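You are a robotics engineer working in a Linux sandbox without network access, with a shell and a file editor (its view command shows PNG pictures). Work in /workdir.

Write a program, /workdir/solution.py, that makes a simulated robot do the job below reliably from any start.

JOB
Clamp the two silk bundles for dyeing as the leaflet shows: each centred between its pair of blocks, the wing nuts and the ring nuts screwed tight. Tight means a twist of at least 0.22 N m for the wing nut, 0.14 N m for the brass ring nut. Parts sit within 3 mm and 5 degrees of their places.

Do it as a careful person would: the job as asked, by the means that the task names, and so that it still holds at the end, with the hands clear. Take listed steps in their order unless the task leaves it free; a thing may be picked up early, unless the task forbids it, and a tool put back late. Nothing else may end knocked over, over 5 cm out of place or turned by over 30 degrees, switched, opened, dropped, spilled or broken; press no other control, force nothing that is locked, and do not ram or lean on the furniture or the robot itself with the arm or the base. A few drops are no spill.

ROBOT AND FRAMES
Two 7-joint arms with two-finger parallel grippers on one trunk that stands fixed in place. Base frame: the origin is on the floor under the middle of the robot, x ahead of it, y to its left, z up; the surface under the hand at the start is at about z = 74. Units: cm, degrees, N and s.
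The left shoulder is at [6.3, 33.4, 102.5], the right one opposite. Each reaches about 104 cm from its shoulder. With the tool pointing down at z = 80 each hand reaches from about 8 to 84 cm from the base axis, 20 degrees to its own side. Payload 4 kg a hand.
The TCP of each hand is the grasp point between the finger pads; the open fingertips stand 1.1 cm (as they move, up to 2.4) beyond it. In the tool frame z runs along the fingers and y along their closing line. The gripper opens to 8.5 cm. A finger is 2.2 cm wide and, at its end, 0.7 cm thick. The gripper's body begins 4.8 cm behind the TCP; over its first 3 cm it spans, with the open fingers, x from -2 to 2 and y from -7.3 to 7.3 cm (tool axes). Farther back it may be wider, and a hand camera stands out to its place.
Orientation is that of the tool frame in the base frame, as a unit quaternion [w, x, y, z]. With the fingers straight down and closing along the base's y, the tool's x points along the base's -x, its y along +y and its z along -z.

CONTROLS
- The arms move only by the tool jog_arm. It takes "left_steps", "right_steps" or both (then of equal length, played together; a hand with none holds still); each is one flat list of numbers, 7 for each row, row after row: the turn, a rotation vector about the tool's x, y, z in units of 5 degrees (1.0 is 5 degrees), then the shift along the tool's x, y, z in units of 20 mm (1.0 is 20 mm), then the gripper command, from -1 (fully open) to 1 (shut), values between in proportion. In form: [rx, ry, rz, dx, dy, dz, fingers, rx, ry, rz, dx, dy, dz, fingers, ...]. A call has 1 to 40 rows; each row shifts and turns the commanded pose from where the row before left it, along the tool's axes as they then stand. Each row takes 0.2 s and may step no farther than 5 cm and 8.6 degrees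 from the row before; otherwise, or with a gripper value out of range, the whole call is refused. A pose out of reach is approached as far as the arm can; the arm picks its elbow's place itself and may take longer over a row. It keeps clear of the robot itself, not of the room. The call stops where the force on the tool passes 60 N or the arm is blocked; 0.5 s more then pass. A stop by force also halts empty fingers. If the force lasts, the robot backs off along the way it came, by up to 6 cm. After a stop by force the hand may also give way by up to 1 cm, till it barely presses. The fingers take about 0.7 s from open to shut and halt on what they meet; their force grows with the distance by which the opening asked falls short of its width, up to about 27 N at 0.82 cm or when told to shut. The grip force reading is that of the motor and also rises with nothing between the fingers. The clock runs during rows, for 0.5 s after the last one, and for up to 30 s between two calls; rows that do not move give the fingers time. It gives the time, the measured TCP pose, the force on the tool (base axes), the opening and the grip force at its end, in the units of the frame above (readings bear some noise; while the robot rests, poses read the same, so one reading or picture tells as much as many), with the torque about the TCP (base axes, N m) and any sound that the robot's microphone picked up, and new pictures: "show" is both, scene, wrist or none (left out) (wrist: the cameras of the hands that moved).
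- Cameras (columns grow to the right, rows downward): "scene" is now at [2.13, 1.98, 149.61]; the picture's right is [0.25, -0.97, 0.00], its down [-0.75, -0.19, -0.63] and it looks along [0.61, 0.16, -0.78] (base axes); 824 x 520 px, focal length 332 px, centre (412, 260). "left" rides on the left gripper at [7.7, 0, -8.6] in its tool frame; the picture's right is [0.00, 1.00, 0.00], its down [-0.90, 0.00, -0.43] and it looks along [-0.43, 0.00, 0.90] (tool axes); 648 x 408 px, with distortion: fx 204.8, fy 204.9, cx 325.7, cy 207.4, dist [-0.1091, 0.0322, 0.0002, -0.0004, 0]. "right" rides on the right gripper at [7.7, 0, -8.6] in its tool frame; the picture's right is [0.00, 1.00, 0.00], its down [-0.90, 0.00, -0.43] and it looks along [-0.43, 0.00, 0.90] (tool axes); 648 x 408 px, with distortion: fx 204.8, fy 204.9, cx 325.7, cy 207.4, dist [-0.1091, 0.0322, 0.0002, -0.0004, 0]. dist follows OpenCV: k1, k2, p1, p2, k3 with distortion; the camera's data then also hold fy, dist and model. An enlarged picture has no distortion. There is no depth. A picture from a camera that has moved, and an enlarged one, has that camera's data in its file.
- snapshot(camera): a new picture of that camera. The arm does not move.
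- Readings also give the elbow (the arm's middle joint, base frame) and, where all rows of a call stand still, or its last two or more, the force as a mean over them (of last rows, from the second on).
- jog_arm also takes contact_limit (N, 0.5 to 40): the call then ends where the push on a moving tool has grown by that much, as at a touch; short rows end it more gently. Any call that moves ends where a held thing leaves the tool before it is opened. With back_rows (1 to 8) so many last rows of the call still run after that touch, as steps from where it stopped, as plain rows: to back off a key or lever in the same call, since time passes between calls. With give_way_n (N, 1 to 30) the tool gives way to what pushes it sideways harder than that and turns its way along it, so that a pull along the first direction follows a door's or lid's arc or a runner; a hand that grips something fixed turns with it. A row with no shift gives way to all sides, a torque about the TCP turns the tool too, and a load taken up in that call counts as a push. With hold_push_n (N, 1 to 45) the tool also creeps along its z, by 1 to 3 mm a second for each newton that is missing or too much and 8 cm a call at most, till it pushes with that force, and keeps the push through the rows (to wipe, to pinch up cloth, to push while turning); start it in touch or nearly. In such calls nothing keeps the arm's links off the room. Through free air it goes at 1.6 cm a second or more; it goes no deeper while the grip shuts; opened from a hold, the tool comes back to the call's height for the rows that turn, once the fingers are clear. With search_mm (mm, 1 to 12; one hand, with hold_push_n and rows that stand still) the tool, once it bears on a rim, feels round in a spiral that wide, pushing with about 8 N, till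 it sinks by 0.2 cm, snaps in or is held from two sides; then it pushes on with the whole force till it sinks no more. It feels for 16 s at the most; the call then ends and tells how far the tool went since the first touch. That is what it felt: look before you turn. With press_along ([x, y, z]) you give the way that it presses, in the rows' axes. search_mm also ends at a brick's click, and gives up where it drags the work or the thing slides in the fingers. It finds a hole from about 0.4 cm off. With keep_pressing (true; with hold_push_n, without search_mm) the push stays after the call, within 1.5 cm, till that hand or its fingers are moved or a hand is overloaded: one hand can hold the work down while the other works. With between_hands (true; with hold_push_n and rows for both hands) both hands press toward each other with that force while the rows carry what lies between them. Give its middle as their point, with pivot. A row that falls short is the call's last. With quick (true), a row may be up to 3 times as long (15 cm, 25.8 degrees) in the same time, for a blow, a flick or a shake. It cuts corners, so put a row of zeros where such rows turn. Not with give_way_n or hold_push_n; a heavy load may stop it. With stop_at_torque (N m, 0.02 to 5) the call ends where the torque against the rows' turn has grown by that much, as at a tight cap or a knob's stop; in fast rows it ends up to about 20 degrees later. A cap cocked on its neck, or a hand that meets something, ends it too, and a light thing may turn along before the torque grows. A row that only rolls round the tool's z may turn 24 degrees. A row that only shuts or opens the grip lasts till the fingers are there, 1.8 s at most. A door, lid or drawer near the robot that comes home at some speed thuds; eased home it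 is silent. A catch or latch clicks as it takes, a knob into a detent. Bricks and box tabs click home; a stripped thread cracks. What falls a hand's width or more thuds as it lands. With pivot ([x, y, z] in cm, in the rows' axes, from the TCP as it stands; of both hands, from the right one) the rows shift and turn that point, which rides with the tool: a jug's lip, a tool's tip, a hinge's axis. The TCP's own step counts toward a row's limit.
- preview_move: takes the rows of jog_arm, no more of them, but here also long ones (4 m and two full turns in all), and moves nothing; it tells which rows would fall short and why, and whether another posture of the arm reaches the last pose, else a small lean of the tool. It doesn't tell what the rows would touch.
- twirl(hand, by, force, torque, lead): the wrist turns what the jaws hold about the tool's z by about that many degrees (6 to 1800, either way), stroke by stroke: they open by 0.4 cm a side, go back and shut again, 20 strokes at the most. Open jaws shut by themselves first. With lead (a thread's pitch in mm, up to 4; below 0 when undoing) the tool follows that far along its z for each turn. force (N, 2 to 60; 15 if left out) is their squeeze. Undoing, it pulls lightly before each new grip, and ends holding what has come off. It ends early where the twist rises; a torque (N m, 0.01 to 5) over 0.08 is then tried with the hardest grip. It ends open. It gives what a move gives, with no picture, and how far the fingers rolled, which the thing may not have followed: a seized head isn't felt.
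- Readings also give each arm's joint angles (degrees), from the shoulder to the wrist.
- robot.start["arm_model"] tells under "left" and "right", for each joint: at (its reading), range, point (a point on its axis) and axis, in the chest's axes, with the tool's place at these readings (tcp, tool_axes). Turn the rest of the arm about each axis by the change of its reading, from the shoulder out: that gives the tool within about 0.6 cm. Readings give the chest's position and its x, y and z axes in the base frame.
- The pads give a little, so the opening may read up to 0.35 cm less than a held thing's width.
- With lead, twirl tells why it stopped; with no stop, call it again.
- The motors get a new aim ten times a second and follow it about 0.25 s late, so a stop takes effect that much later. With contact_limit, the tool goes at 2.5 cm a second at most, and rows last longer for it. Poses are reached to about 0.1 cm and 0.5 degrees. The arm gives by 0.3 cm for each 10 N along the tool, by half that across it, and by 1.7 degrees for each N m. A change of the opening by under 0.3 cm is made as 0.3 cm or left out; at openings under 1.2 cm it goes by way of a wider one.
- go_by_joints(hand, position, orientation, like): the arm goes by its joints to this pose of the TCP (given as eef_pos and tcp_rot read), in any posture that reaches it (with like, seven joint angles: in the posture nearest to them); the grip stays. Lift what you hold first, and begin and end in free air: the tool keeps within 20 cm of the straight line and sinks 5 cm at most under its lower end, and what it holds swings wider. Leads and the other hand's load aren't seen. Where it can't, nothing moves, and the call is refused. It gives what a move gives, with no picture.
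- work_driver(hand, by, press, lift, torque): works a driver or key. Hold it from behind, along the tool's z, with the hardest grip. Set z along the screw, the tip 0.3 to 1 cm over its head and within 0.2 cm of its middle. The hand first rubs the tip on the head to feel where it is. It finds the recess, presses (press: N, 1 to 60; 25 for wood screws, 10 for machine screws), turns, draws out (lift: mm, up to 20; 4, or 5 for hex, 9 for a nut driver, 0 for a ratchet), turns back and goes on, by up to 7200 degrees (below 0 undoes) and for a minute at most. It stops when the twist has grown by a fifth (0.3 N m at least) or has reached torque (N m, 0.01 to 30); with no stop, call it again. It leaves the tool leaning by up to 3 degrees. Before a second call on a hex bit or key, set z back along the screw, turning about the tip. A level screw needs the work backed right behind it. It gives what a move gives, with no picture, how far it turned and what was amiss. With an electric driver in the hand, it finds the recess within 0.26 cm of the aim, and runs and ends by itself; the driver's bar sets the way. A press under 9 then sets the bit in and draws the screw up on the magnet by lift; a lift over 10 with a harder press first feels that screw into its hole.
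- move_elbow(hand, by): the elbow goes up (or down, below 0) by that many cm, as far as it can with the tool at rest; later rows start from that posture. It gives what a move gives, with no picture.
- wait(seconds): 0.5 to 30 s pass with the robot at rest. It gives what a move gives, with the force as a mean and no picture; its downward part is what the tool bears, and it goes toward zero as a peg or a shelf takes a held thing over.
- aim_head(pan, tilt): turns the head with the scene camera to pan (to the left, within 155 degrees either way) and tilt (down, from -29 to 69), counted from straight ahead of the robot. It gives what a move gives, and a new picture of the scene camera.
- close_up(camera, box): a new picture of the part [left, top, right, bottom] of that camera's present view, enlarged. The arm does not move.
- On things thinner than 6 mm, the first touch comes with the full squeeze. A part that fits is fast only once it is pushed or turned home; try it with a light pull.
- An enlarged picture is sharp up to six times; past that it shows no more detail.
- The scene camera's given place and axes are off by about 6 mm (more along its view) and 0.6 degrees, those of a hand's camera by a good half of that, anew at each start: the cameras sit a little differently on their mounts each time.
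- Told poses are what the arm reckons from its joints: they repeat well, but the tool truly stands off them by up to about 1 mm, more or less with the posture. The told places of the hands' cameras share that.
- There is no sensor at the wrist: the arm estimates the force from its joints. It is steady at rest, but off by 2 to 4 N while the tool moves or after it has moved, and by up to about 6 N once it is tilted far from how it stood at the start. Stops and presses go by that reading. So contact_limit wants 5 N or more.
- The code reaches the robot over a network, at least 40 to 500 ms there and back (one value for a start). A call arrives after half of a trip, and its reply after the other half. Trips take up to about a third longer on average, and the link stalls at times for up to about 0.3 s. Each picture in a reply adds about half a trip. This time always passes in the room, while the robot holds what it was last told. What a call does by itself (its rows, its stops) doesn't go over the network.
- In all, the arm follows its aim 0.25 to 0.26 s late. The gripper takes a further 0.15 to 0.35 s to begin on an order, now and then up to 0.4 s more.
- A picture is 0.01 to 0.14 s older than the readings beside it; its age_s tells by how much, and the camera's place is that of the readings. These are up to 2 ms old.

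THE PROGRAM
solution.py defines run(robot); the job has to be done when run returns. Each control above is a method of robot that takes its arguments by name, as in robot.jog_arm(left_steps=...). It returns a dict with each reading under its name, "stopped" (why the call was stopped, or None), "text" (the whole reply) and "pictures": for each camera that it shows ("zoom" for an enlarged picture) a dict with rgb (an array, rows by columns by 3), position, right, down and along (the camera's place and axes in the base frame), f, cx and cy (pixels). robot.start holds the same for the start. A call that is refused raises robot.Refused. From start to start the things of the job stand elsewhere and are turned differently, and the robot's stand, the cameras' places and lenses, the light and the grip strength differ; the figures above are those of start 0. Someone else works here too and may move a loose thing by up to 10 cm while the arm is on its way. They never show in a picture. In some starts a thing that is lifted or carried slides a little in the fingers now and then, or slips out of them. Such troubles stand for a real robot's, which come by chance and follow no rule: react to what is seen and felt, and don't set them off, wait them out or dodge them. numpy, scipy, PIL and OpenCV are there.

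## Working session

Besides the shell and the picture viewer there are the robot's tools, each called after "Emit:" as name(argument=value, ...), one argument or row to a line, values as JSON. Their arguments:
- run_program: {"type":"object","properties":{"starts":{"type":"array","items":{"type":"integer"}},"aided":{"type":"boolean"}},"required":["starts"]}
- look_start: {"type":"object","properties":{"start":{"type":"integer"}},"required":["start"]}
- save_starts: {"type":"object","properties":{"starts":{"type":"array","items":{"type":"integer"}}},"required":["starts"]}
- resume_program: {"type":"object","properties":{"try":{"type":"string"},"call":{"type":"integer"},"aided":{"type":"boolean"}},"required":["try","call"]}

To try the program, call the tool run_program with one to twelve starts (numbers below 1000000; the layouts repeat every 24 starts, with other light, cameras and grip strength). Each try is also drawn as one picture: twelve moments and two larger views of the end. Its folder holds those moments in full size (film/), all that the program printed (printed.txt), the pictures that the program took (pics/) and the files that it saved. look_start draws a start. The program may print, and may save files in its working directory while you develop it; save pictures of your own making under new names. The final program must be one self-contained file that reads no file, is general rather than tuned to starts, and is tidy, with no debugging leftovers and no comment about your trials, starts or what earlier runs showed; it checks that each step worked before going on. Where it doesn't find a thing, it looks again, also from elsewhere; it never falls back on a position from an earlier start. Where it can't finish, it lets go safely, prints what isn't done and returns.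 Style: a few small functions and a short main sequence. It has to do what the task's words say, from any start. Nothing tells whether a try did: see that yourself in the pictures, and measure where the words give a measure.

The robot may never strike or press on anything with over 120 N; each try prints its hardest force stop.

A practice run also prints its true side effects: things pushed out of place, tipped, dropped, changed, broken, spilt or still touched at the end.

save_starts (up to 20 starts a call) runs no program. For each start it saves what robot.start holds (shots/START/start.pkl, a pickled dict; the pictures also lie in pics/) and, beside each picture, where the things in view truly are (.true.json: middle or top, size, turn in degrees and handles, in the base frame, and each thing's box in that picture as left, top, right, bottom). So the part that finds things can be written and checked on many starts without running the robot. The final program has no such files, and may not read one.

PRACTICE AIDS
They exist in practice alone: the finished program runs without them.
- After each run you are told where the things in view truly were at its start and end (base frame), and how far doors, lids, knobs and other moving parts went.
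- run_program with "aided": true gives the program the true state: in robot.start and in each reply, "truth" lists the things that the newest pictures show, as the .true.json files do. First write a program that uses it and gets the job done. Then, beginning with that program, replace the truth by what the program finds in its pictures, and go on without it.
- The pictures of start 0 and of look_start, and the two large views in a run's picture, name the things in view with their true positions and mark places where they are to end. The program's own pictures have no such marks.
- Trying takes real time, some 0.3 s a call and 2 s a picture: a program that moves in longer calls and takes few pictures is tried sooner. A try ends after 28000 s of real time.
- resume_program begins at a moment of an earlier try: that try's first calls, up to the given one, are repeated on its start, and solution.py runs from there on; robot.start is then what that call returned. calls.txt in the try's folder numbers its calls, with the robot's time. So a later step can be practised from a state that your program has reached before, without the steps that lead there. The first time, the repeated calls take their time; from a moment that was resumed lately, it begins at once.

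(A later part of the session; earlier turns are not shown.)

View /tmp/m.png

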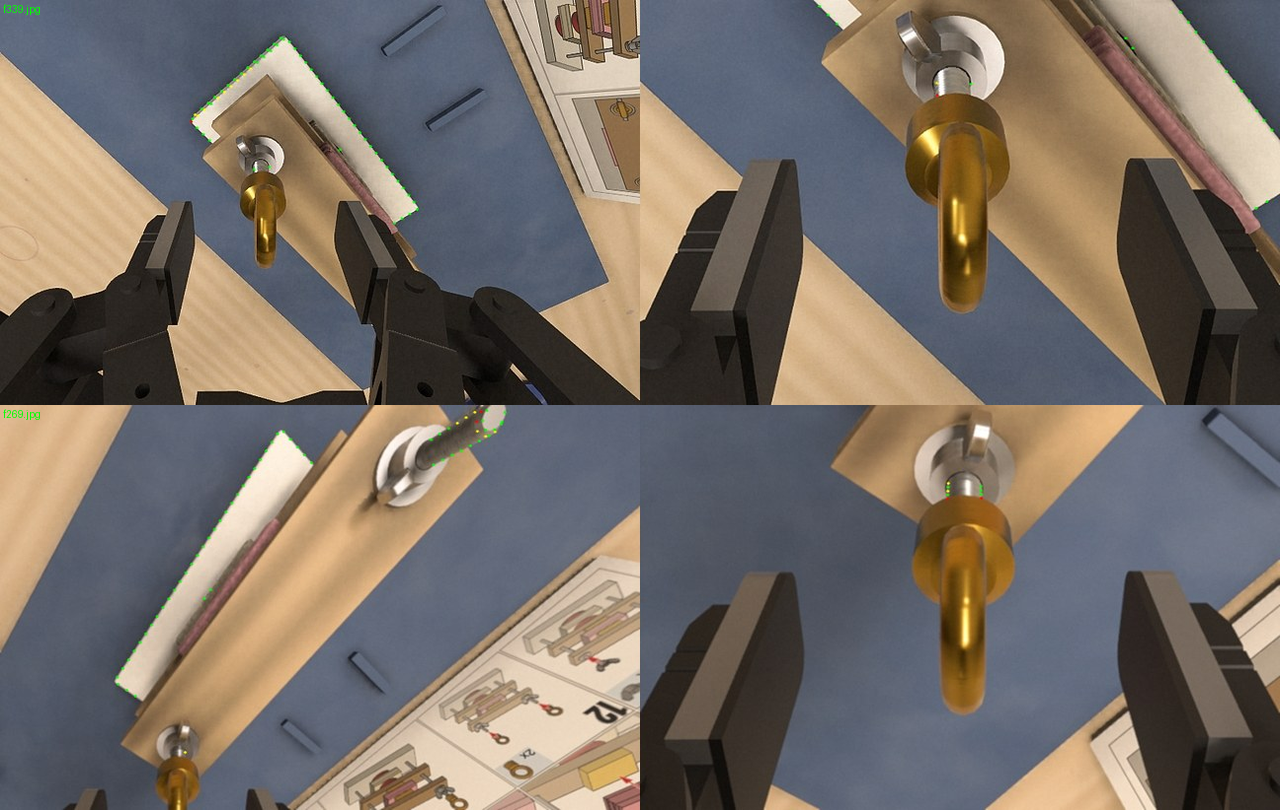

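```bash
cd /workdir; wc -l dev/p*.py; cat dev/p1_geometry.py dev/p2*.py
```

```text
  230 dev/p1_geometry.py
  166 dev/p2_vision.py
   72 dev/p3_search.py
  179 dev/p4_arm.py
  160 dev/p5_bench.py
   94 dev/p6_plan.py
  154 dev/p7_carry.py
  160 dev/p8_nuts.py
  104 dev/p9_job.py
 1319 total
"""Builds the silk dyeing clamp of the leaflet with two arms.

The head camera finds the parts; the hand cameras, calibrated on their own fingers, measure each
part before it is gripped, while it is held and after it is laid down. Lengths are in cm, angles in
degrees and poses are 4 x 4 matrices. A part's frame is at the middle of its underside, x lengthwise.
"""
import contextlib
import itertools
from dataclasses import dataclass
from functools import cached_property, lru_cache

import cv2
import numpy as np
from numpy.linalg import inv, norm
from scipy.ndimage import maximum_filter
from scipy.spatial.transform import Rotation


# ---------------------------------------------------------------- geometry

def shift(x=0.0, y=0.0, z=0.0):
    pose = np.eye(4)
    pose[:3, 3] = x, y, z
    return pose


def turn(x=0.0, y=0.0, z=0.0):
    pose = np.eye(4)
    pose[:3, :3] = Rotation.from_rotvec([x, y, z], degrees=True).as_matrix()
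    return pose


def apply(pose, points):
    return np.asarray(points, float) @ pose[:3, :3].T + pose[:3, 3]


def unit(vectors):
    return vectors / (norm(vectors, axis=-1, keepdims=True) + 1e-12)


def wrap(angle, period=360):
    return (angle + period / 2) % period - period / 2


def bearing(vector):
    return np.degrees(np.arctan2(vector[1], vector[0]))


def heading(pose):
    return bearing(pose[:3, 0])


def tilt(pose):
    return np.degrees(np.arccos(np.clip(pose[2, 2], -1, 1)))


def levelled(pose):
    return shift(*pose[:3, 3]) @ turn(z=heading(pose))


def gap(one, other):
    return norm(one[:3, 3] - other[:3, 3])


def rotation_of(pose):
    return Rotation.from_matrix(pose[:3, :3]).as_rotvec(degrees=True)


def pointing_down(position, yaw, lean=0.0):
    """Tool pose with the camera's side toward yaw; lean swings the fingertips to that side."""
    return shift(*position) @ turn(z=yaw) @ turn(x=180) @ turn(y=lean)


# ---------------------------------------------------------------- shapes of the parts

class Shape:
    """A surface made of lofts, each a stack of closed rings of points, and its edges."""

    def __init__(self, *lofts, marks=()):
        edges, triangles = [], []
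        for rings in lofts:
            after = np.roll(rings, -1, axis=1)
            normals = unit(np.cross(after[1:] - rings[:-1], rings[1:] - after[:-1]))
            padded = np.concatenate([normals[:1], normals, normals[-1:]])
            edges.append(np.stack([rings, after, padded[:-1], padded[1:]], 2).reshape(-1, 4, 3))
            edges.append(np.stack([rings[:-1], rings[1:], normals, np.roll(normals, 1, 1)], 2).reshape(-1, 4, 3))
            for corner in after[:-1], rings[1:]:
                triangles.append(np.stack([rings[:-1], corner, after[1:]], 2).reshape(-1, 3, 3))
        for ring in marks:
            edges.append(np.stack([ring, np.roll(ring, -1, 0), 0 * ring + [0, 0, 1], 0 * ring], 1))
        edges = np.concatenate(edges)
        self.edges = edges[norm(edges[:, 1] - edges[:, 0], axis=1) > 1e-6]
        self.sharp = (self.edges[:, 2] * self.edges[:, 3]).sum(1) < 0.8
        self.triangles = np.concatenate(triangles)
        self.corners = self.edges[:, 0]
        self.height, self.radius = self.corners[:, 2].max(), norm(self.corners[:, :2], axis=1).max()

    def outline(self, eye, spacing):
        """Points and directions along the creases and silhouettes that face an eye."""
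        facing = ((eye - self.edges[:, :1]) * self.edges[:, 2:]).sum(2) > 0
        return sample_edges(self.edges[(facing[:, 0] != facing[:, 1]) | (self.sharp & facing.any(1))], spacing)


def sample_edges(edges, spacing):
    spans = edges[:, 1] - edges[:, 0]
    ends = np.cumsum(norm(spans, axis=1))
    along = np.arange(spacing / 2, ends[-1], spacing)
    index = np.searchsorted(ends, along)
    directions = unit(spans[index])
    return edges[index, 1] - directions * (ends[index] - along)[:, None], directions


def hidden(eye, points, triangles):
    """Which points lie behind one of the triangles as seen from the eye."""
    rays, (a, b, c) = points - eye, (triangles - eye).transpose(1, 0, 2)
    volume = (a * np.cross(b, c)).sum(1)
    weights = [rays @ (np.cross(p, q) * np.sign(volume)[:, None]).T for p, q in ((a, b), (b, c), (c, a))]
    beyond = sum(weights) * (1 - 0.15 / norm(rays, axis=1))[:, None] > np.abs(volume) + 1e-6
    return (beyond & (weights[0] > 0) & (weights[1] > 0) & (weights[2] > 0)).any(1)


def lathe(*profile, sides=24):
    angles = np.arange(sides) * 2 * np.pi / sides
    return np.array([np.c_[r * np.cos(angles), r * np.sin(angles), np.full(sides, z)] for r, z in profile])


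def prism(polygon, low, high):
    polygon = np.array(polygon, float)
    middle = 0 * polygon + polygon.mean(0)
    layers = (middle, low), (polygon, low), (polygon, high), (middle, high)
    return np.array([np.c_[ring, np.full(len(ring), z)] for ring, z in layers])


def slab(length, width, height):
    return prism(np.array([(-1, -1), (1, -1), (1, 1), (-1, 1)]) * [length / 2, width / 2], 0, height)


def circle(radius, z, x=0.0):
    return lathe((radius, z))[0] + [x, 0, 0]


def disc(radius, height, sides=24):
    return lathe((0, 0), (radius, 0), (radius, height), (0, height), sides=sides)


def fingertip(opening):
    """How far the fingertips stand beyond the TCP."""
    return np.sqrt(5.715 ** 2 - (opening / 2 - 0.6) ** 2) - 3.315


def finger_pads(opening):
    """Both pads in the tool's frame, each a layer of rubber on a plate with round corners."""
    arc = [(0.6 + 0.5 * np.sin(a), 0.5 - 0.5 * np.cos(a)) for a in np.linspace(0, np.pi / 2, 6)]
    outline = arc + [(1.1, 3.75), (-1.1, 3.75)] + [(-x, y) for x, y in arc[::-1]]
    pad = shift(y=opening / 2 + 0.025, z=fingertip(opening)) @ turn(x=-90)
    return Shape(*[apply(turn(z=side) @ pad, prism(outline, *layer))
                   for side in (0, 180) for layer in ((0, 0.15), (0.15, 0.66))])


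@dataclass(eq=False)
class Kind:
    name: str
    shape: Shape
    tint: complex            # saturation and hue, as length and angle
    clarity: float           # share of its edges that a picture usually shows
    period: int              # turn after which it looks the same; 0 for round things
    grips: tuple = ()        # the first is the proper one
    let_go: float = 0.1      # height over its place at which it is first let go

    @property
    def spins(self):
        return [turn(z=angle) for angle in range(0, 360, self.period or 15)]


@dataclass(eq=False)
class Grip:
    width: float             # between the fingers
    tips: float              # height of the fingertips over the part's underside
    offsets: tuple = (0,)    # places along the part where it may be taken
    leans: tuple = (0, 5, -5, 10, -10, 14, 18, -18, 24, 32)
    yaw: float = 0.0         # 0 closes across the part, 90 along it


@dataclass(eq=False)
class Part:
    kind: Kind
    pose: np.ndarray

    @property
    def corners(self):
        return apply(self.pose, self.kind.shape.corners)

    @property
    def triangles(self):
        return apply(self.pose, self.kind.shape.triangles)


MAT, MAT_THICKNESS, RAIL = np.array([16.0, 34.0]), 0.87, 0.8    # half depth and width; the washers lie on rails
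ROD_X, ROD_TOP, PLATE, PITCH = 7.55, 15.65, 1.8, 0.125
ROD = lathe((0.38, PLATE), (0.38, ROD_TOP - 0.1), (0.3, ROD_TOP), (0, ROD_TOP), sides=16)
WING = apply(turn(x=90), prism([(0.61, 0.11), (1.02, 0.11), (2.01, 1.18), (1.94, 1.8), (1.27, 1.83),
                                (1.08, 1.73), (0.61, 1.05)], -0.19, 0.19))
COLLAR = lathe((0, 0), (0.95, 0), (0.95, 1.09), (0.55, 1.38), (0, 1.38))
EYE = apply(shift(z=2.55) @ turn(x=90),
            lathe(*[(1.19 + 0.355 * np.cos(a), 0.355 * np.sin(a)) for a in np.linspace(0.3, 0.3 + 2 * np.pi, 13)]))
BUNDLE, SQUASH = Shape(slab(7.87, 5.7, 1.8)), 0.91    # a grip narrows the silk

BASE = Kind("clamp base", Shape(slab(20, 10, PLATE), ROD + [ROD_X, 0, 0], ROD - [ROD_X, 0, 0],
                                marks=[circle(2.65, PLATE), circle(2.86, PLATE)]), 0.03 + 0.03j, 0.45, 180)
RED = Kind("red block", Shape(disc(2.6, 1.0, 48)), 0.77 + 0.07j, 0.6, 0, (Grip(5.2, 0.25),))
YELLOW = Kind("yellow block", Shape(slab(4.6, 4.6, 1.0)), 0.56 + 0.57j, 0.6, 90, (Grip(4.6, 0.25),))
CREAM = Kind("cream bundle", BUNDLE, 0.16 + 0.15j, 0.55, 180,
             (Grip(5.4, 0.6, (0, 1, -1, 1.8, 2.5)), Grip(7.6, 0.6, yaw=90)))
PINK = Kind("pink bundle", BUNDLE, 0.3 + 0.01j, 0.52, 180, CREAM.grips)
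BAR = Kind("clamp bar", Shape(slab(19, 5, 1.2), marks=[circle(0.5, 1.2, x) for x in (-ROD_X, ROD_X)]),
           0.34 + 0.23j, 0.55, 180, (Grip(5.0, 0.25, (0, 1, -1, 2, -2)),))
WASHER = Kind("washer", Shape(disc(1.215, 0.3), marks=[circle(0.445, 0.3)]), 0j, 0.33, 0,
              (Grip(2.4, -0.35), Grip(2.4, -0.1, leans=(0, 5, 10))), 0.5)
WING_NUT = Kind("wing nut", Shape(disc(0.81, 1.03), WING, apply(turn(z=180), WING), marks=[circle(0.43, 1.03)]),
                0j, 0.26, 180, (Grip(1.6, 0.3), Grip(4.0, 0.5, yaw=90)), 0.7)
RING_NUT = Kind("ring nut", Shape(COLLAR, EYE), 0.55 + 0.5j, 0.47, 180,
                (Grip(0.7, 1.8), Grip(3.1, 1.8, yaw=90)), 0.7)
WASHER_RAIL = Kind("rail", Shape(slab(5.4, 0.6, RAIL)), 0j, 0.0, 180)
NUTS, HARDWARE = (WING_NUT, RING_NUT), (WASHER, WING_NUT, RING_NUT)

# The leaflet's order, with each part's place on the base.
LEAFLET = [(kind, shift(z=z)) for kind, z in ((RED, 1.8), (CREAM, 2.8), (RED, 4.6), (BAR, 5.6),
                                              (YELLOW, 6.8), (PINK, 7.8), (YELLOW, 9.55), (BAR, 10.55))]
LEAFLET += [(kind, shift(x, 0, z)) for kind, z in ((WASHER, 11.76), (WING_NUT, 12.06), (RING_NUT, 14.73))
            for x in (-ROD_X, ROD_X)]


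# ---------------------------------------------------------------- fitting shapes to pictures

def camera_pose(picture):
    pose = shift(*picture["position"])
    pose[:3, :3] = Rotation.from_matrix(np.c_[picture["right"], picture["down"], picture["along"]]).as_matrix()
    return pose


def gradients(rgb):
    smooth = cv2.GaussianBlur(np.sqrt(rgb.astype(np.float32) + 10) * 22, (0, 0), 1.0)
    return cv2.Sobel(smooth, -1, 1, 0) / 8, cv2.Sobel(smooth, -1, 0, 1) / 8


def edge_directions(gx, gy):
    """Per pixel, the edge normal at twice its angle; its length is near 1 on any clear edge."""
    xx, yy, xy = (gx * gx).mean(2), (gy * gy).mean(2), (gx * gy).mean(2)
    return np.dstack([xx - yy, 2 * xy]) / (cv2.dilate(xx + yy, np.ones((5, 5))) + 9)[..., None]


def doubled(normals):
    return np.stack([normals[:, 0] ** 2 - normals[:, 1] ** 2, 2 * normals[:, 0] * normals[:, 1]], 1)


def lookup(image, pixels):
    return cv2.remap(image, pixels.astype(np.float32), None, cv2.INTER_LINEAR)


class View:
    """A picture without distortion and the pose of its camera."""

    def __init__(self, picture, correction=np.eye(4)):
        self.rgb, self.f, self.centre = picture["rgb"], picture["f"], np.array([picture["cx"], picture["cy"]]) - 0.5
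        self.size = np.array(self.rgb.shape[1::-1])
        self.pose = camera_pose(picture) @ correction
        self.cover = []    # triangles of what rides with the camera and blocks its sight

    @cached_property
    def gradients(self):
        return gradients(self.rgb)

    @cached_property
    def directions(self):
        return edge_directions(*self.gradients)

    def project(self, points):
        local = apply(inv(self.pose), points)
        return self.f * local[..., :2] / np.maximum(local[..., 2:], 0.1) + self.centre

    def on_plane(self, pixels, z):
        flat = (np.asarray(pixels) - self.centre) / self.f
        rays = flat @ self.pose[:3, :2].T + self.pose[:3, 2]
        return self.pose[:3, 3] + rays * (z - self.pose[2, 3]) / rays[..., 2:]

    def shows(self, points):
        pixels = self.project(points)
        return ((pixels > 4) & (pixels < self.size - 5)).all(-1)

    def normals(self, pose, points, directions):
        along = unit(self.project(apply(pose, points + 0.01 * directions)) - self.project(apply(pose, points)))
        return along[:, ::-1] * [1, -1]

    def edges_of(self, shape, pose, cover=()):
        """The shape's edge points in plain sight, in its own frame; cover lists triangles in front of it."""
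        eye = apply(inv(pose), self.pose[:3, 3])
        points, directions = shape.outline(eye, 0.02)
        pixels = self.project(apply(pose, points))
        lengths = norm(self.project(apply(pose, points + 0.02 * directions)) - pixels, axis=1)
        lengths = np.cumsum(lengths * self.shows(apply(pose, points)))
        chosen = np.flatnonzero(np.diff(lengths // max(2.0, lengths[-1] / 400)))
        triangles = np.concatenate([shape.triangles] + [apply(inv(pose), t) for t in (*self.cover, *cover)])
        chosen = chosen[~hidden(eye, points[chosen], triangles)]
        return points[chosen], directions[chosen]

    def edge_offsets(self, pixels, normals, reach):
        """How far along each normal the best edge of that direction lies; NaN where there is none."""
        steps = np.arange(-reach - 1, reach + 1.1, 0.5)
        gx, gy = (lookup(g, pixels[:, None] + steps[:, None] * normals[:, None]) for g in self.gradients)
        nx, ny = normals.T[:, :, None, None]
        across, along = (np.sqrt((g ** 2).mean(2)) for g in (gx * nx + gy * ny, gx * ny - gy * nx))
        before, here, after = across[:, :-4], across[:, 2:-2], across[:, 4:]
        peaks = (here >= across[:, 1:-3]) & (here >= across[:, 3:-1]) & (here > 1.3) & (here > 2 * along[:, 2:-2])
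        merit = peaks * np.sqrt(here) / (1 + (1.5 * steps[2:-2] / reach) ** 2)
        places = steps[2:-2] + np.clip((after - before) / np.maximum(4 * here - 2 * before - 2 * after, 1e-6), -.5, .5)
        return np.where(merit.any(1), places[np.arange(len(pixels)), merit.argmax(1)], np.nan)


class Fit:
    """The pose near a guess at which a shape's edges match those in the views.

    spread tells how far the guess may be off, in three shifts and three turns along the axes of
    frame. support, up to 1, tells how much of the expected edges the views show.
    """

    def __init__(self, views, shape, guess, spread, frame=None, cover=()):
        self.views, self.shape, self.cover, self.spread = views, shape, cover, np.array(spread, float)
        self.frame = shift(*guess[:3, 3]) if frame is None else frame
        self.local = inv(self.frame) @ guess
        self.pose, self.support = guess, 0.0
        if sum(len(points) for _, points, _ in self.edges(np.zeros(6))) >= 25:
            starts = [np.zeros(6)] + [self.search(np.random.default_rng(seed)) for seed in range(3)]
            self.support, best = max((self.refine(start) for start in starts), key=lambda result: result[0])
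            self.pose = self.poses(best)[0]

    def poses(self, moves):
        moves = np.atleast_2d(moves) * self.spread
        poses = np.tile(np.eye(4), (len(moves), 1, 1))
        poses[:, :3, :3], poses[:, :3, 3] = Rotation.from_rotvec(moves[:, 3:], degrees=True).as_matrix(), moves[:, :3]
        return self.frame @ poses @ self.local

    def edges(self, move):
        found = [(view, *view.edges_of(self.shape, self.poses(move)[0], self.cover)) for view in self.views]
        return [entry for entry in found if len(entry[1])]

    def pixels(self, view, points, moves):
        poses = self.poses(moves)
        return view.project(points @ poses[:, :3, :3].transpose(0, 2, 1) + poses[:, None, :3, 3])

    def agreement(self, edges, moves, typical, least_blur):
        """For each move, how much of the edges the views show; edges of a rare direction count more."""
        total, weight = np.zeros(len(moves)), 1e-9
        for view, points, directions in edges:
            every = np.s_[::len(points) * len(moves) // 60000 + 1]
            pixels = self.pixels(view, points[every], moves)
            blur = np.clip(np.median(norm(pixels.std(0), axis=1)) / 6, least_blur, 10)
            wanted = doubled(view.normals(self.poses(typical)[0], points[every], directions[every]))
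            weights = (np.maximum(wanted @ wanted.T, 0) ** 4).sum(1) ** -0.6
            found = lookup(cv2.GaussianBlur(view.directions, (0, 0), blur), pixels)
            total, weight = total + blur / least_blur * (found * wanted).sum(2) @ weights, weight + weights.sum()
        return total / weight

    def search(self, random):
        """Narrows a cloud of trial poses on ever sharper edge maps."""
        moves = random.uniform(-1, 1, (1000, 6)) * (self.spread > 0)
        best = np.zeros(6)
        for stage in range(6):
            if stage % 2 == 0:
                edges = self.edges(best)
            elite = moves[np.argsort(-self.agreement(edges, moves, best, 1))[:25]]
            best = elite[0]
            a, b, c = elite[random.integers(0, 25, (3, 400))]
            moves = np.r_[elite, np.clip(a + 0.4 * (b - c), -1.2, 1.2)]
        return best

    def refine(self, move):
        """Pulls the edge points onto the nearest edges by robust least squares."""
        for reach in 5, 4, 3, 2, 2:
            if reach in (5, 3):
                edges = self.edges(move)
            if not edges:
                return 0.0, move
            slopes, offsets = [], []
            for view, points, directions in edges:
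                normals = view.normals(self.poses(move)[0], points, directions)
                pixels = self.pixels(view, points, move + np.r_[np.zeros((1, 6)), 1e-3 * np.eye(6)])
                slopes.append(((pixels[1:] - pixels[0]) * normals).sum(2).T / 1e-3)
                offsets.append(view.edge_offsets(pixels[0], normals, reach))
            slopes, offsets = np.concatenate(slopes), np.nan_to_num(np.concatenate(offsets), nan=1e6)
            step = np.zeros(6)
            for _ in range(4):
                weights = 1 / (1 + ((offsets - slopes @ step) * 2 / reach) ** 2) ** 2
                step = np.linalg.solve(slopes.T * weights @ slopes + 8 * np.eye(6),
                                       slopes.T * weights @ offsets - 8 * move)
            move = move + step
        return self.agreement(edges, [move], move, 0.5)[0], move
```

```bash
cd /workdir; cat dev/p3*.py dev/p4*.py dev/p5*.py
```

```text
# ---------------------------------------------------------------- finding things

def tints(rgb):
    hsv = cv2.cvtColor(rgb.astype(np.float32) / 255, cv2.COLOR_RGB2HSV)
    return hsv[..., 1] * np.exp(1j * np.radians(hsv[..., 0]))


def likeness(tint, kind):
    return np.exp(-np.abs(tint - kind.tint) ** 2 / (0.25 + 0.25 * abs(kind.tint)) ** 2)


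def plan_view(view, middle, radius, cell):
    """The view redrawn as from above on the level of middle, and the place of each of its pixels."""
    steps = np.arange(-int(radius / cell), int(radius / cell) + 1) * cell
    places = np.dstack(np.meshgrid(steps, steps, 0.0)) + middle
    return lookup(view.rgb, view.project(places)), places


def find_mat(view, middle):
    """The pose of the blue mat, x pointing away from the robot; None if it is not in view."""
    image, places = plan_view(view, middle, 80, 0.3)
    blue = (tints(cv2.blur(image, (3, 3))) * np.exp(-1j * np.radians(218))).real > 0.06
    count, labels = cv2.connectedComponents(blue.astype(np.uint8))
    for label in np.argsort(-np.bincount(labels[blue], minlength=count))[:min(3, count - 1)]:
        centre, sides, angle = cv2.minAreaRect(places[labels == label][:, :2].astype(np.float32))
        if np.allclose(sorted(sides), 2 * MAT, rtol=0.15):
            return shift(*centre, middle[2]) @ turn(z=wrap(angle + 90 * (sides[0] > sides[1]), 180))


def spot(view, kind, middle, radius, count):
    """The poses on the level of middle where edges and colour are most like a part of this kind."""
    cell, lift = np.clip(kind.shape.radius / 25, 0.1, 0.25), [0, 0, min(kind.shape.height, PLATE)]
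    half = int((kind.shape.radius + 2) / cell)
    image, places = plan_view(view, middle + lift, radius + half * cell, cell)
    edges = cv2.GaussianBlur(edge_directions(*gradients(image)), (0, 0), 1.3)
    poses = [turn(z=yaw) for yaw in np.arange(0, kind.period or 1, 180 * cell / kind.shape.radius)]
    scores = []
    for pose in poses:
        points, directions = view.edges_of(kind.shape, shift(*middle) @ pose)
        start, end = (view.on_plane(view.project(apply(pose, p) + middle), places[0, 0, 2])[:, :2] - middle[:2]
                      for p in (points, points + 0.01 * directions))
        within = np.abs(start).max(1) < half * cell
        columns, rows = np.round(start[within] / cell).astype(int).T + half
        template = np.zeros((2 * half + 1, 2 * half + 1, 2), np.float32)
        np.add.at(template, (rows, columns), -doubled(unit(end - start))[within] / max(len(rows), 1))
        scores.append(cv2.matchTemplate(edges, template, cv2.TM_CCORR))
    inner = np.s_[half:-half, half:-half]
    best = np.max(scores, 0) * (0.1 + cv2.blur(likeness(tints(image), kind), (19, 19))[inner])
    peaks = np.argwhere(best == maximum_filter(best, 19))
    return [shift(*places[inner][row, column] - lift) @ poses[np.argmax([score[row, column] for score in scores])]
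            for row, column in peaks[np.argsort(-best[tuple(peaks.T)])[:count]]]


def merit(view, kind, fit):
    """How well edges and colour bear out a fit; about 1 for a part in plain sight."""
    mask = np.zeros(view.rgb.shape[:2], np.uint8)
    for triangle in np.round(view.project(apply(fit.pose, kind.shape.triangles))).astype(np.int32):
        cv2.fillConvexPoly(mask, triangle, 1)
    if not mask.any():
        return 0.0
    return fit.support / kind.clarity * np.quantile(likeness(tints(view.rgb[mask > 0][None]), kind), 0.6)


def sightings(view, kind, middle, radius):
    """Likely parts of a kind round a point, as pairs of merit and part."""
    tip, yaw = 5 if kind is BAR else 1, 12 if kind.period else 0
    spread = [0.8, 0.8, 0.1 * tip, tip, tip, yaw] if kind is not BASE else [2, 2, 2, 1, 1, 4]
    fits = [Fit([view], kind.shape, guess, spread) for guess in spot(view, kind, middle, radius, 4)]
    found = [(merit(view, kind, fit), Part(kind, fit.pose)) for fit in fits]
    return [(score, part) for score, part in found if score > 0.6]


# ---------------------------------------------------------------- the arms

MOUNT = shift(7.68, 0, -8.583) @ turn(y=-25.5) @ turn(z=90)    # the hand camera in the tool's frame
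REACH, WRIST = 72.8, 31.0                                      # shoulder to wrist at most; wrist to TCP
ELBOW_UP = [0, 15, 0, 100, 0, 65, 0]
PLAY = 1.4                                                     # extra opening round a part
HOUSING = np.array([((low, -side, -far), (high, side, -near)) for low, high, side, near, far in (
    (-2, 2, 4.4, 4.8, 7.8), (-1.4, 1.4, 6.8, 5.2, 9.3), (-3, 3, 3.6, 7.8, 14),    # palm, links, body
    (-3.8, 3.8, 2.2, 10.3, 14), (-5.4, -3, 2.4, 8.5, 12.2),                       # body and plug
    (3.8, 6.4, 1.3, 10.7, 14), (6.4, 9.8, 1.3, 8.4, 11.6),                        # stalk and camera
    (-4.5, 8, 4.5, 14, 17), (-4.5, 4.5, 4.5, 17, 26))])                           # wrist


class Trouble(Exception):
    """A step has not worked out as planned."""


def finger_boxes(inner, outer):
    """Boxes round both fingers, in the tool's frame, as they move between two openings."""
    tip = fingertip(inner)
    one = np.array([((-x, inner / 2, back), (x, outer / 2 + y, front)) for x, y, back, front in
                    ((1.1, 0.7, tip - 1, tip), (1.1, 1.4, tip - 4, tip - 1), (1.9, 1.4, -5.2, tip - 4),
                     (1.4, 3.2, -5.2, tip - 4.2))])
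    return np.concatenate([one, np.sort(one * [1, -1, 1], axis=1)])


@lru_cache(maxsize=None)
def gripper_skin(inner, outer, margin):
    """Points all over the gripper, grown by a margin everywhere but beyond the fingertips."""
    grow = np.array([[-1], [1]])
    fingers = np.minimum(finger_boxes(inner, outer) + grow * margin, [np.inf, np.inf, fingertip(inner)])
    skin = []
    for low, high in np.concatenate([fingers, HOUSING + grow * (margin + 0.2)]):
        axes = [np.linspace(a, b, int((b - a) / 0.65) + 2) for a, b in zip(low, high)]
        points = np.stack(np.meshgrid(*axes), -1).reshape(-1, 3)
        skin.append(points[(points == high).any(1) | (points == low)[:, :2].any(1)])
    return np.concatenate(skin)


def close_up(robot, camera, whole, points, margin):
    """An enlarged picture of some points and a margin round them; whole is the camera's full view."""
    pixels, border = whole.project(points), margin * whole.f / norm(points - whole.pose[:3, 3], axis=1).mean()
    low, high = np.clip([pixels.min(0) - border, pixels.max(0) + border], 0, whole.size)
    half = whole.size / 2 * np.clip(((high - low) / whole.size).max(), 0.22, 1)
    middle = np.clip((low + high) / 2, half, whole.size - half)
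    box = [int(edge) for edge in np.r_[middle - half, middle + half]]
    return robot.close_up(camera=camera, box=box)["pictures"]["zoom"]


class Arm:
    """One arm with its gripper and camera. Poses are in the frame in which its pictures are given."""

    def __init__(self, robot, side):
        self.robot, self.side, sign = robot, side, 1 if side == "left" else -1
        self.shoulder = np.array([6.3, 33.4 * sign, 102.5])
        self.rest = pointing_down((40, 5 + 41 * sign, 100), 0, 15)
        self.rolls = np.array([-120, 120]) - 15 * sign
        self.bias, self.correction = np.eye(4), np.eye(4)
        self.command, self.parked = -1.0, False
        self.held = None    # a Part, posed in the tool's frame
        self.note(robot.start)

    def note(self, reply):
        w, x, y, z = reply[self.side + "_tcp_rot"]
        self.position = shift(*reply[self.side + "_eef_pos"])
        self.rotation = turn(*Rotation.from_quat([x, y, z, w]).as_rotvec(degrees=True))
        self.width, self.twist = reply[self.side + "_gripper_width"], reply[self.side + "_moment"][2]
        return reply.get("stopped")

    @property
    def pose(self):
        return self.position @ self.bias @ self.rotation

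    def span(self, tool):
        """From the shoulder to the wrist."""
        return tool[:3, 3] - WRIST * tool[:3, 2] - self.shoulder

    def roll(self, tool):
        """How far the hand is turned about the upright from the middle of its range."""
        return wrap(bearing([tool[0, 0] - tool[1, 1], tool[1, 0] + tool[0, 1]]) - bearing(self.span(tool)))

    def within_reach(self, tool):
        span = self.span(tool)
        excess = max(0.0, norm(span[:2]) - np.sqrt(REACH ** 2 - span[2] ** 2))
        return shift(*-excess * unit(span[:2])) @ tool

    def line(self, start, goal, step):
        """Poses from start to goal, one per row, that keep the wrist within its range."""
        ends = []
        for tool in start, goal:
            yaw = bearing(self.span(tool)) + self.roll(tool)
            ends.append(np.r_[tool[:3, 3], rotation_of(tool @ turn(x=180) @ turn(z=-yaw)), yaw])
        change = ends[1] - ends[0]
        count = int(max(norm(change[:3]) / step, (norm(change[3:6]) + abs(change[6])) / 8.3)) + 1
        return [shift(*at[:3]) @ turn(*at[3:6]) @ turn(z=at[6]) @ turn(x=180)
                for at in np.linspace(*ends, count + 1)[1:]]

    def jog(self, steps, **options):
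        """Makes steps, each in the tool's frame; tells why it stopped early, if it did."""
        for first in range(0, len(steps), 40):
            rows = [[*rotation_of(step) / 5, *step[:3, 3] / 2, self.command] for step in steps[first:first + 40]]
            stopped = self.note(self.robot.jog_arm(**{self.side + "_steps": np.ravel(rows).tolist()}, **options))
            if self.held and self.width < 0.25:
                name, self.held = self.held.kind.name, None
                raise Trouble(f"the {name} has slipped out of the fingers")
            if stopped:
                return stopped

    def follow(self, poses, **options):
        self.parked = False
        return self.jog([inv(before) @ after for before, after in zip([self.pose] + poses, poses)], **options)

    def move(self, *goals, step=3.0):
        legs = zip((self.pose,) + goals, goals)
        stopped = self.follow([pose for start, goal in legs for pose in self.line(start, goal, step)])
        if stopped:
            self.jog([np.eye(4)] * 5)
            raise Trouble(f"the {self.side} arm was stopped: {stopped}")

    def settle(self, goal):
        """Moves to a pose as closely as the joints allow."""
        for gain in 1.0, 0.8, 0.7, 0.7, 0.5:
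            self.move(shift(*(1 - gain) * (self.pose - goal)[:3, 3]) @ goal, step=1.5)
            if norm((self.pose - goal)[:3, 3] * [1, 1, 0.5]) < 0.045:
                return
        if gap(self.pose, goal) > 0.25:
            raise Trouble(f"the {self.side} hand does not get to its place")

    def feel_to(self, goal, step):
        """Moves gently to a pose; False if something is in the way."""
        for _ in range(3):
            before = self.pose
            if not self.follow(self.line(before, goal, step), contact_limit=12) or gap(self.pose, goal) < 0.3:
                return True
            if gap(self.pose, before) < 0.3:
                break
        return False

    def open(self, width):
        self.command, self.held = max(-1.0, 1 - width / 4.25), None
        self.jog([np.eye(4)])

    def shut(self):
        self.command = 1.0
        self.jog([np.eye(4)])

    def go_by_joints(self, tool):
        x, y, z, w = Rotation.from_matrix(tool[:3, :3]).as_quat().tolist()
        self.note(self.robot.go_by_joints(hand=self.side, position=tool[:3, 3].tolist(),
                                          orientation=[w, x, y, z], like=ELBOW_UP))

    def look(self, points, margin):
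        """A close view of some points; it also aligns the arm's readings with its pictures."""
        whole = View(self.robot.start["pictures"][self.side])
        whole.pose = self.pose @ MOUNT @ self.correction
        picture = close_up(self.robot, self.side, whole, points, margin)
        self.bias = inv(self.position) @ camera_pose(picture) @ inv(MOUNT) @ inv(self.rotation)
        view = View(picture, self.correction)
        view.cover = [self.cover()]
        return view

    def calibrate(self):
        """Finds how the camera truly sits from where it sees the finger pads; tells whether it saw them."""
        self.open(6.0)
        pads = finger_pads(self.width)
        view = self.look(apply(self.pose, pads.corners), 1.3)
        view.cover = []
        fit = Fit([view], pads, self.pose, [0.9, 0.9, 1.2, 0.5, 0.5, 0.6], view.pose)
        if fit.support > 0.4:
            self.correction = self.correction @ inv(view.pose) @ self.pose @ inv(fit.pose) @ view.pose
        return fit.support > 0.4

    def cover(self):
        """Triangles of the fingers and the palm, which hide things from the hand's camera."""
        boxes = np.concatenate([finger_boxes(self.width, self.width), HOUSING[:2]])
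        lofts = [slab(*(high - low)) + [*(low + high)[:2] / 2, low[2]] for low, high in boxes]
        return apply(self.pose, Shape(*lofts).triangles)


# ---------------------------------------------------------------- what is where on the bench

class Relief:
    """A height map of the bench, for testing whether something stays clear of all that stands on it."""
    CELL, HALF = 0.15, 400

    def __init__(self, mat, parts):
        self.origin = inv(mat)
        y, x = (np.mgrid[-self.HALF:self.HALF, -self.HALF:self.HALF] * self.CELL)
        self.heights = np.where((np.abs(x) < MAT[0]) & (np.abs(y) < MAT[1]), 0, -MAT_THICKNESS)
        leaflet = np.where(np.abs(y) < 21, np.minimum(4 * (x - MAT[0] - 2.5), 30), -MAT_THICKNESS)
        triangles = apply(self.origin, np.concatenate([part.triangles for part in parts]))
        for triangle in triangles[np.argsort(triangles[..., 2].max(1))]:
            cv2.fillConvexPoly(self.heights, self.cells(triangle), triangle[:, 2].max())
        self.heights = np.maximum(self.heights, leaflet)

    def cells(self, points):
        return np.clip(points[:, :2] / self.CELL + self.HALF + 0.5, 0, 2 * self.HALF - 1).astype(np.int32)

    def clears(self, pose, points):
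        points = apply(self.origin @ pose, points)
        columns, rows = self.cells(points).T
        return (points[:, 2] > self.heights[rows, columns] - 0.15).all()


class Bench:
    """Both arms, and the mat, the base and the parts as they were last seen."""

    def __init__(self, robot):
        self.robot, self.arms = robot, [Arm(robot, "left"), Arm(robot, "right")]
        self.head_correction = np.eye(4)
        self.mat = self.base = None
        self.loose, self.rails = [], []
        self.fitted = []    # Parts posed in the base's frame, in the leaflet's order

    @property
    def stack(self):
        return [Part(part.kind, self.base.pose @ part.pose) for part in self.fitted]

    def relief(self, without=None, extra=()):
        loose = [part for part in self.loose if part is not without]
        return Relief(self.mat, [self.base, *self.stack, *self.rails, *loose, *extra])

    def over_rods(self, arm, tool, clearance=2.0):
        """The tool pose raised till the hand and what it holds pass over the rods."""
        points = [gripper_skin(1.0, 8.5, 0.0)] + ([arm.held.corners] if arm.held else [])
        rise = self.mat[2, 3] + ROD_TOP + clearance - apply(tool, np.concatenate(points))[:, 2].min()
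        return arm.within_reach(shift(z=max(rise, 0.0)) @ tool)

    def park(self, arm):
        if not arm.parked:
            arm.move(self.over_rods(arm, arm.pose), arm.rest)
            arm.go_by_joints(arm.rest)
            arm.parked = True

    def other(self, arm):
        return self.arms[arm is self.arms[0]]

    def travel(self, arm, tool):
        """Takes one hand up, across and down to a pose, with the other hand out of the way."""
        self.park(self.other(arm))
        arm.move(self.over_rods(arm, arm.pose), self.over_rods(arm, tool))
        arm.move(tool, step=1.1)

    def measure(self, arm, part, spread, views=(), yaws=(0,)):
        """The part's pose as a hand camera sees it, near the pose it is thought to have; else None.

        spread is as for a Fit, in level axes with x toward the camera's side of the hand; the part
        is tried turned by each of the yaws.
        """
        views = views or [arm.look(part.corners, spread[0] + 0.8)]
        near = [p.triangles for p in [self.base] + self.stack + self.loose if 1e-6 < gap(p.pose, part.pose) < 20]
        spread = np.array(spread) * [1, 1, 1, 1, 1, part.kind.period > 0]
        frame = shift(*part.pose[:3, 3]) @ turn(z=heading(arm.pose))
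        fits = [Fit(views, part.kind.shape, part.pose @ turn(z=yaw), spread, frame, near) for yaw in yaws]
        fit = max(fits, key=lambda fit: fit.support)
        return fit.pose if fit.support > 0.55 * part.kind.clarity else None

    def base_view(self, arm, slack):
        view = arm.look(self.base.corners, 1 + slack)
        view.cover += [apply(arm.pose, arm.held.triangles)] if arm.held else []
        return view

    def measure_base(self, arm, slack, views=()):
        """Brings the base's pose up to date from where the hand is; slack is how far it may be off."""
        pose = self.measure(arm, Part(BASE, levelled(self.base.pose)), [slack, slack, slack / 2, 0.6, 0.6, 4 * slack],
                            [self.base_view(arm, slack), *views])
        if pose is None:
            raise Trouble("the base is not where it was")
        self.base.pose = pose

    def head_view(self, whole, middle, radius):
        corners = middle + radius * np.array([(-1, -1, 0), (1, -1, 0), (1, 1, 0), (-1, 1, 0)])
        return View(close_up(self.robot, "scene", whole, corners, 0), self.head_correction)

    def aim_head(self, pan):
        for arm in self.arms:
            self.park(arm)
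        return View(self.robot.aim_head(pan=pan, tilt=50)["pictures"]["scene"], self.head_correction)

    def find_base(self):
        """Finds the mat and the base with the head, measures the base with a hand and aligns the head to it."""
        level = 74 + MAT_THICKNESS if self.mat is None else self.mat[2, 3]
        for pan in 5, 30, -20:
            whole = self.aim_head(pan)
            mat = find_mat(whole, np.array([60, 0, level]))
            view = mat is not None and self.head_view(whole, mat[:3, 3], 24)
            found = view and sightings(view, BASE, mat[:3, 3], 16)
            if found:
                break
        else:
            raise Trouble("the mat with the base is not in sight")
        self.mat, self.base = mat, max(found, key=lambda sighting: sighting[0])[1]
        ways = [self.base.pose @ spin for spin in BASE.spins]
        self.base.pose = seen = max(ways, key=lambda pose: pose[1, 0] * pose[1, 3])    # x away from the robot's middle
        tool = pointing_down(seen[:3, 3] + [-8, 0, ROD_TOP + 6], 0, 25)
        arm = min(self.arms, key=lambda arm: norm(arm.span(tool)))
        self.travel(arm, tool)
        for slack in 3.5, 0.6:
            self.measure_base(arm, slack)
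        fix = self.base.pose @ inv(seen)
        self.head_correction = self.head_correction @ inv(view.pose) @ fix @ view.pose
        whole.pose = fix @ whole.pose
        mat = find_mat(whole, self.base.pose[:3, 3])
        self.mat = self.mat if mat is None else mat

    def outlooks(self):
        """Lists of views, each with the middle and radius of what it covers: the head's, the hands', the far ones."""
        def from_head(spots):
            whole = self.aim_head(5)
            return [(self.head_view(whole, middle, 24), middle, 23) for middle in apply(self.mat, spots)]

        yield from_head([(0, 19, 0), (0, -19, 0)])
        for middle in apply(self.mat, [(x, y, 0) for y in (0, -22, 22) for x in (9, -9)]):
            tool = pointing_down(middle + [-5, 0, ROD_TOP + 8], 0, 22)
            arm = min(self.arms, key=lambda arm: norm(arm.span(tool)))
            self.travel(arm, arm.within_reach(tool))
            yield [(arm.look(middle[None], 15), middle, 13)]
        yield from_head([(-30, 22, 0), (-30, -22, 0), (0, 55, 0), (0, -55, 0)] - np.array([0, 0, MAT_THICKNESS]))

    def search(self, wanted):
        """Looks for the loose parts till one of the wanted kind is among them."""
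        needed = [kind for kind, _ in LEAFLET[len(self.fitted):]]
        for outlook in self.outlooks():
            found = [(0.7, part) for part in self.loose]
            for (view, middle, radius), kind in itertools.product(outlook, dict.fromkeys(needed)):
                found += sightings(view, kind, middle + [0, 0, RAIL * (kind is WASHER)], radius)
            self.loose = []
            for _, part in sorted(found, key=lambda sighting: -sighting[0]):
                taken = any(gap(p.pose, part.pose) < 0.6 * min(p.kind.shape.radius + part.kind.shape.radius, 6)
                            for p in self.loose + self.stack)
                if not taken and sum(p.kind is part.kind for p in self.loose) < needed.count(part.kind):
                    self.loose.append(Part(part.kind, part.pose if tilt(part.pose) > 3 else levelled(part.pose)))
            self.rails = self.rails or [Part(WASHER_RAIL, shift(*(p.pose - self.mat)[:2, 3]) @ self.mat)
                                        for p in self.loose if p.kind is WASHER]
            if any(part.kind is wanted for part in self.loose):
                return
        raise Trouble(f"no {wanted.name} is to be seen")
```

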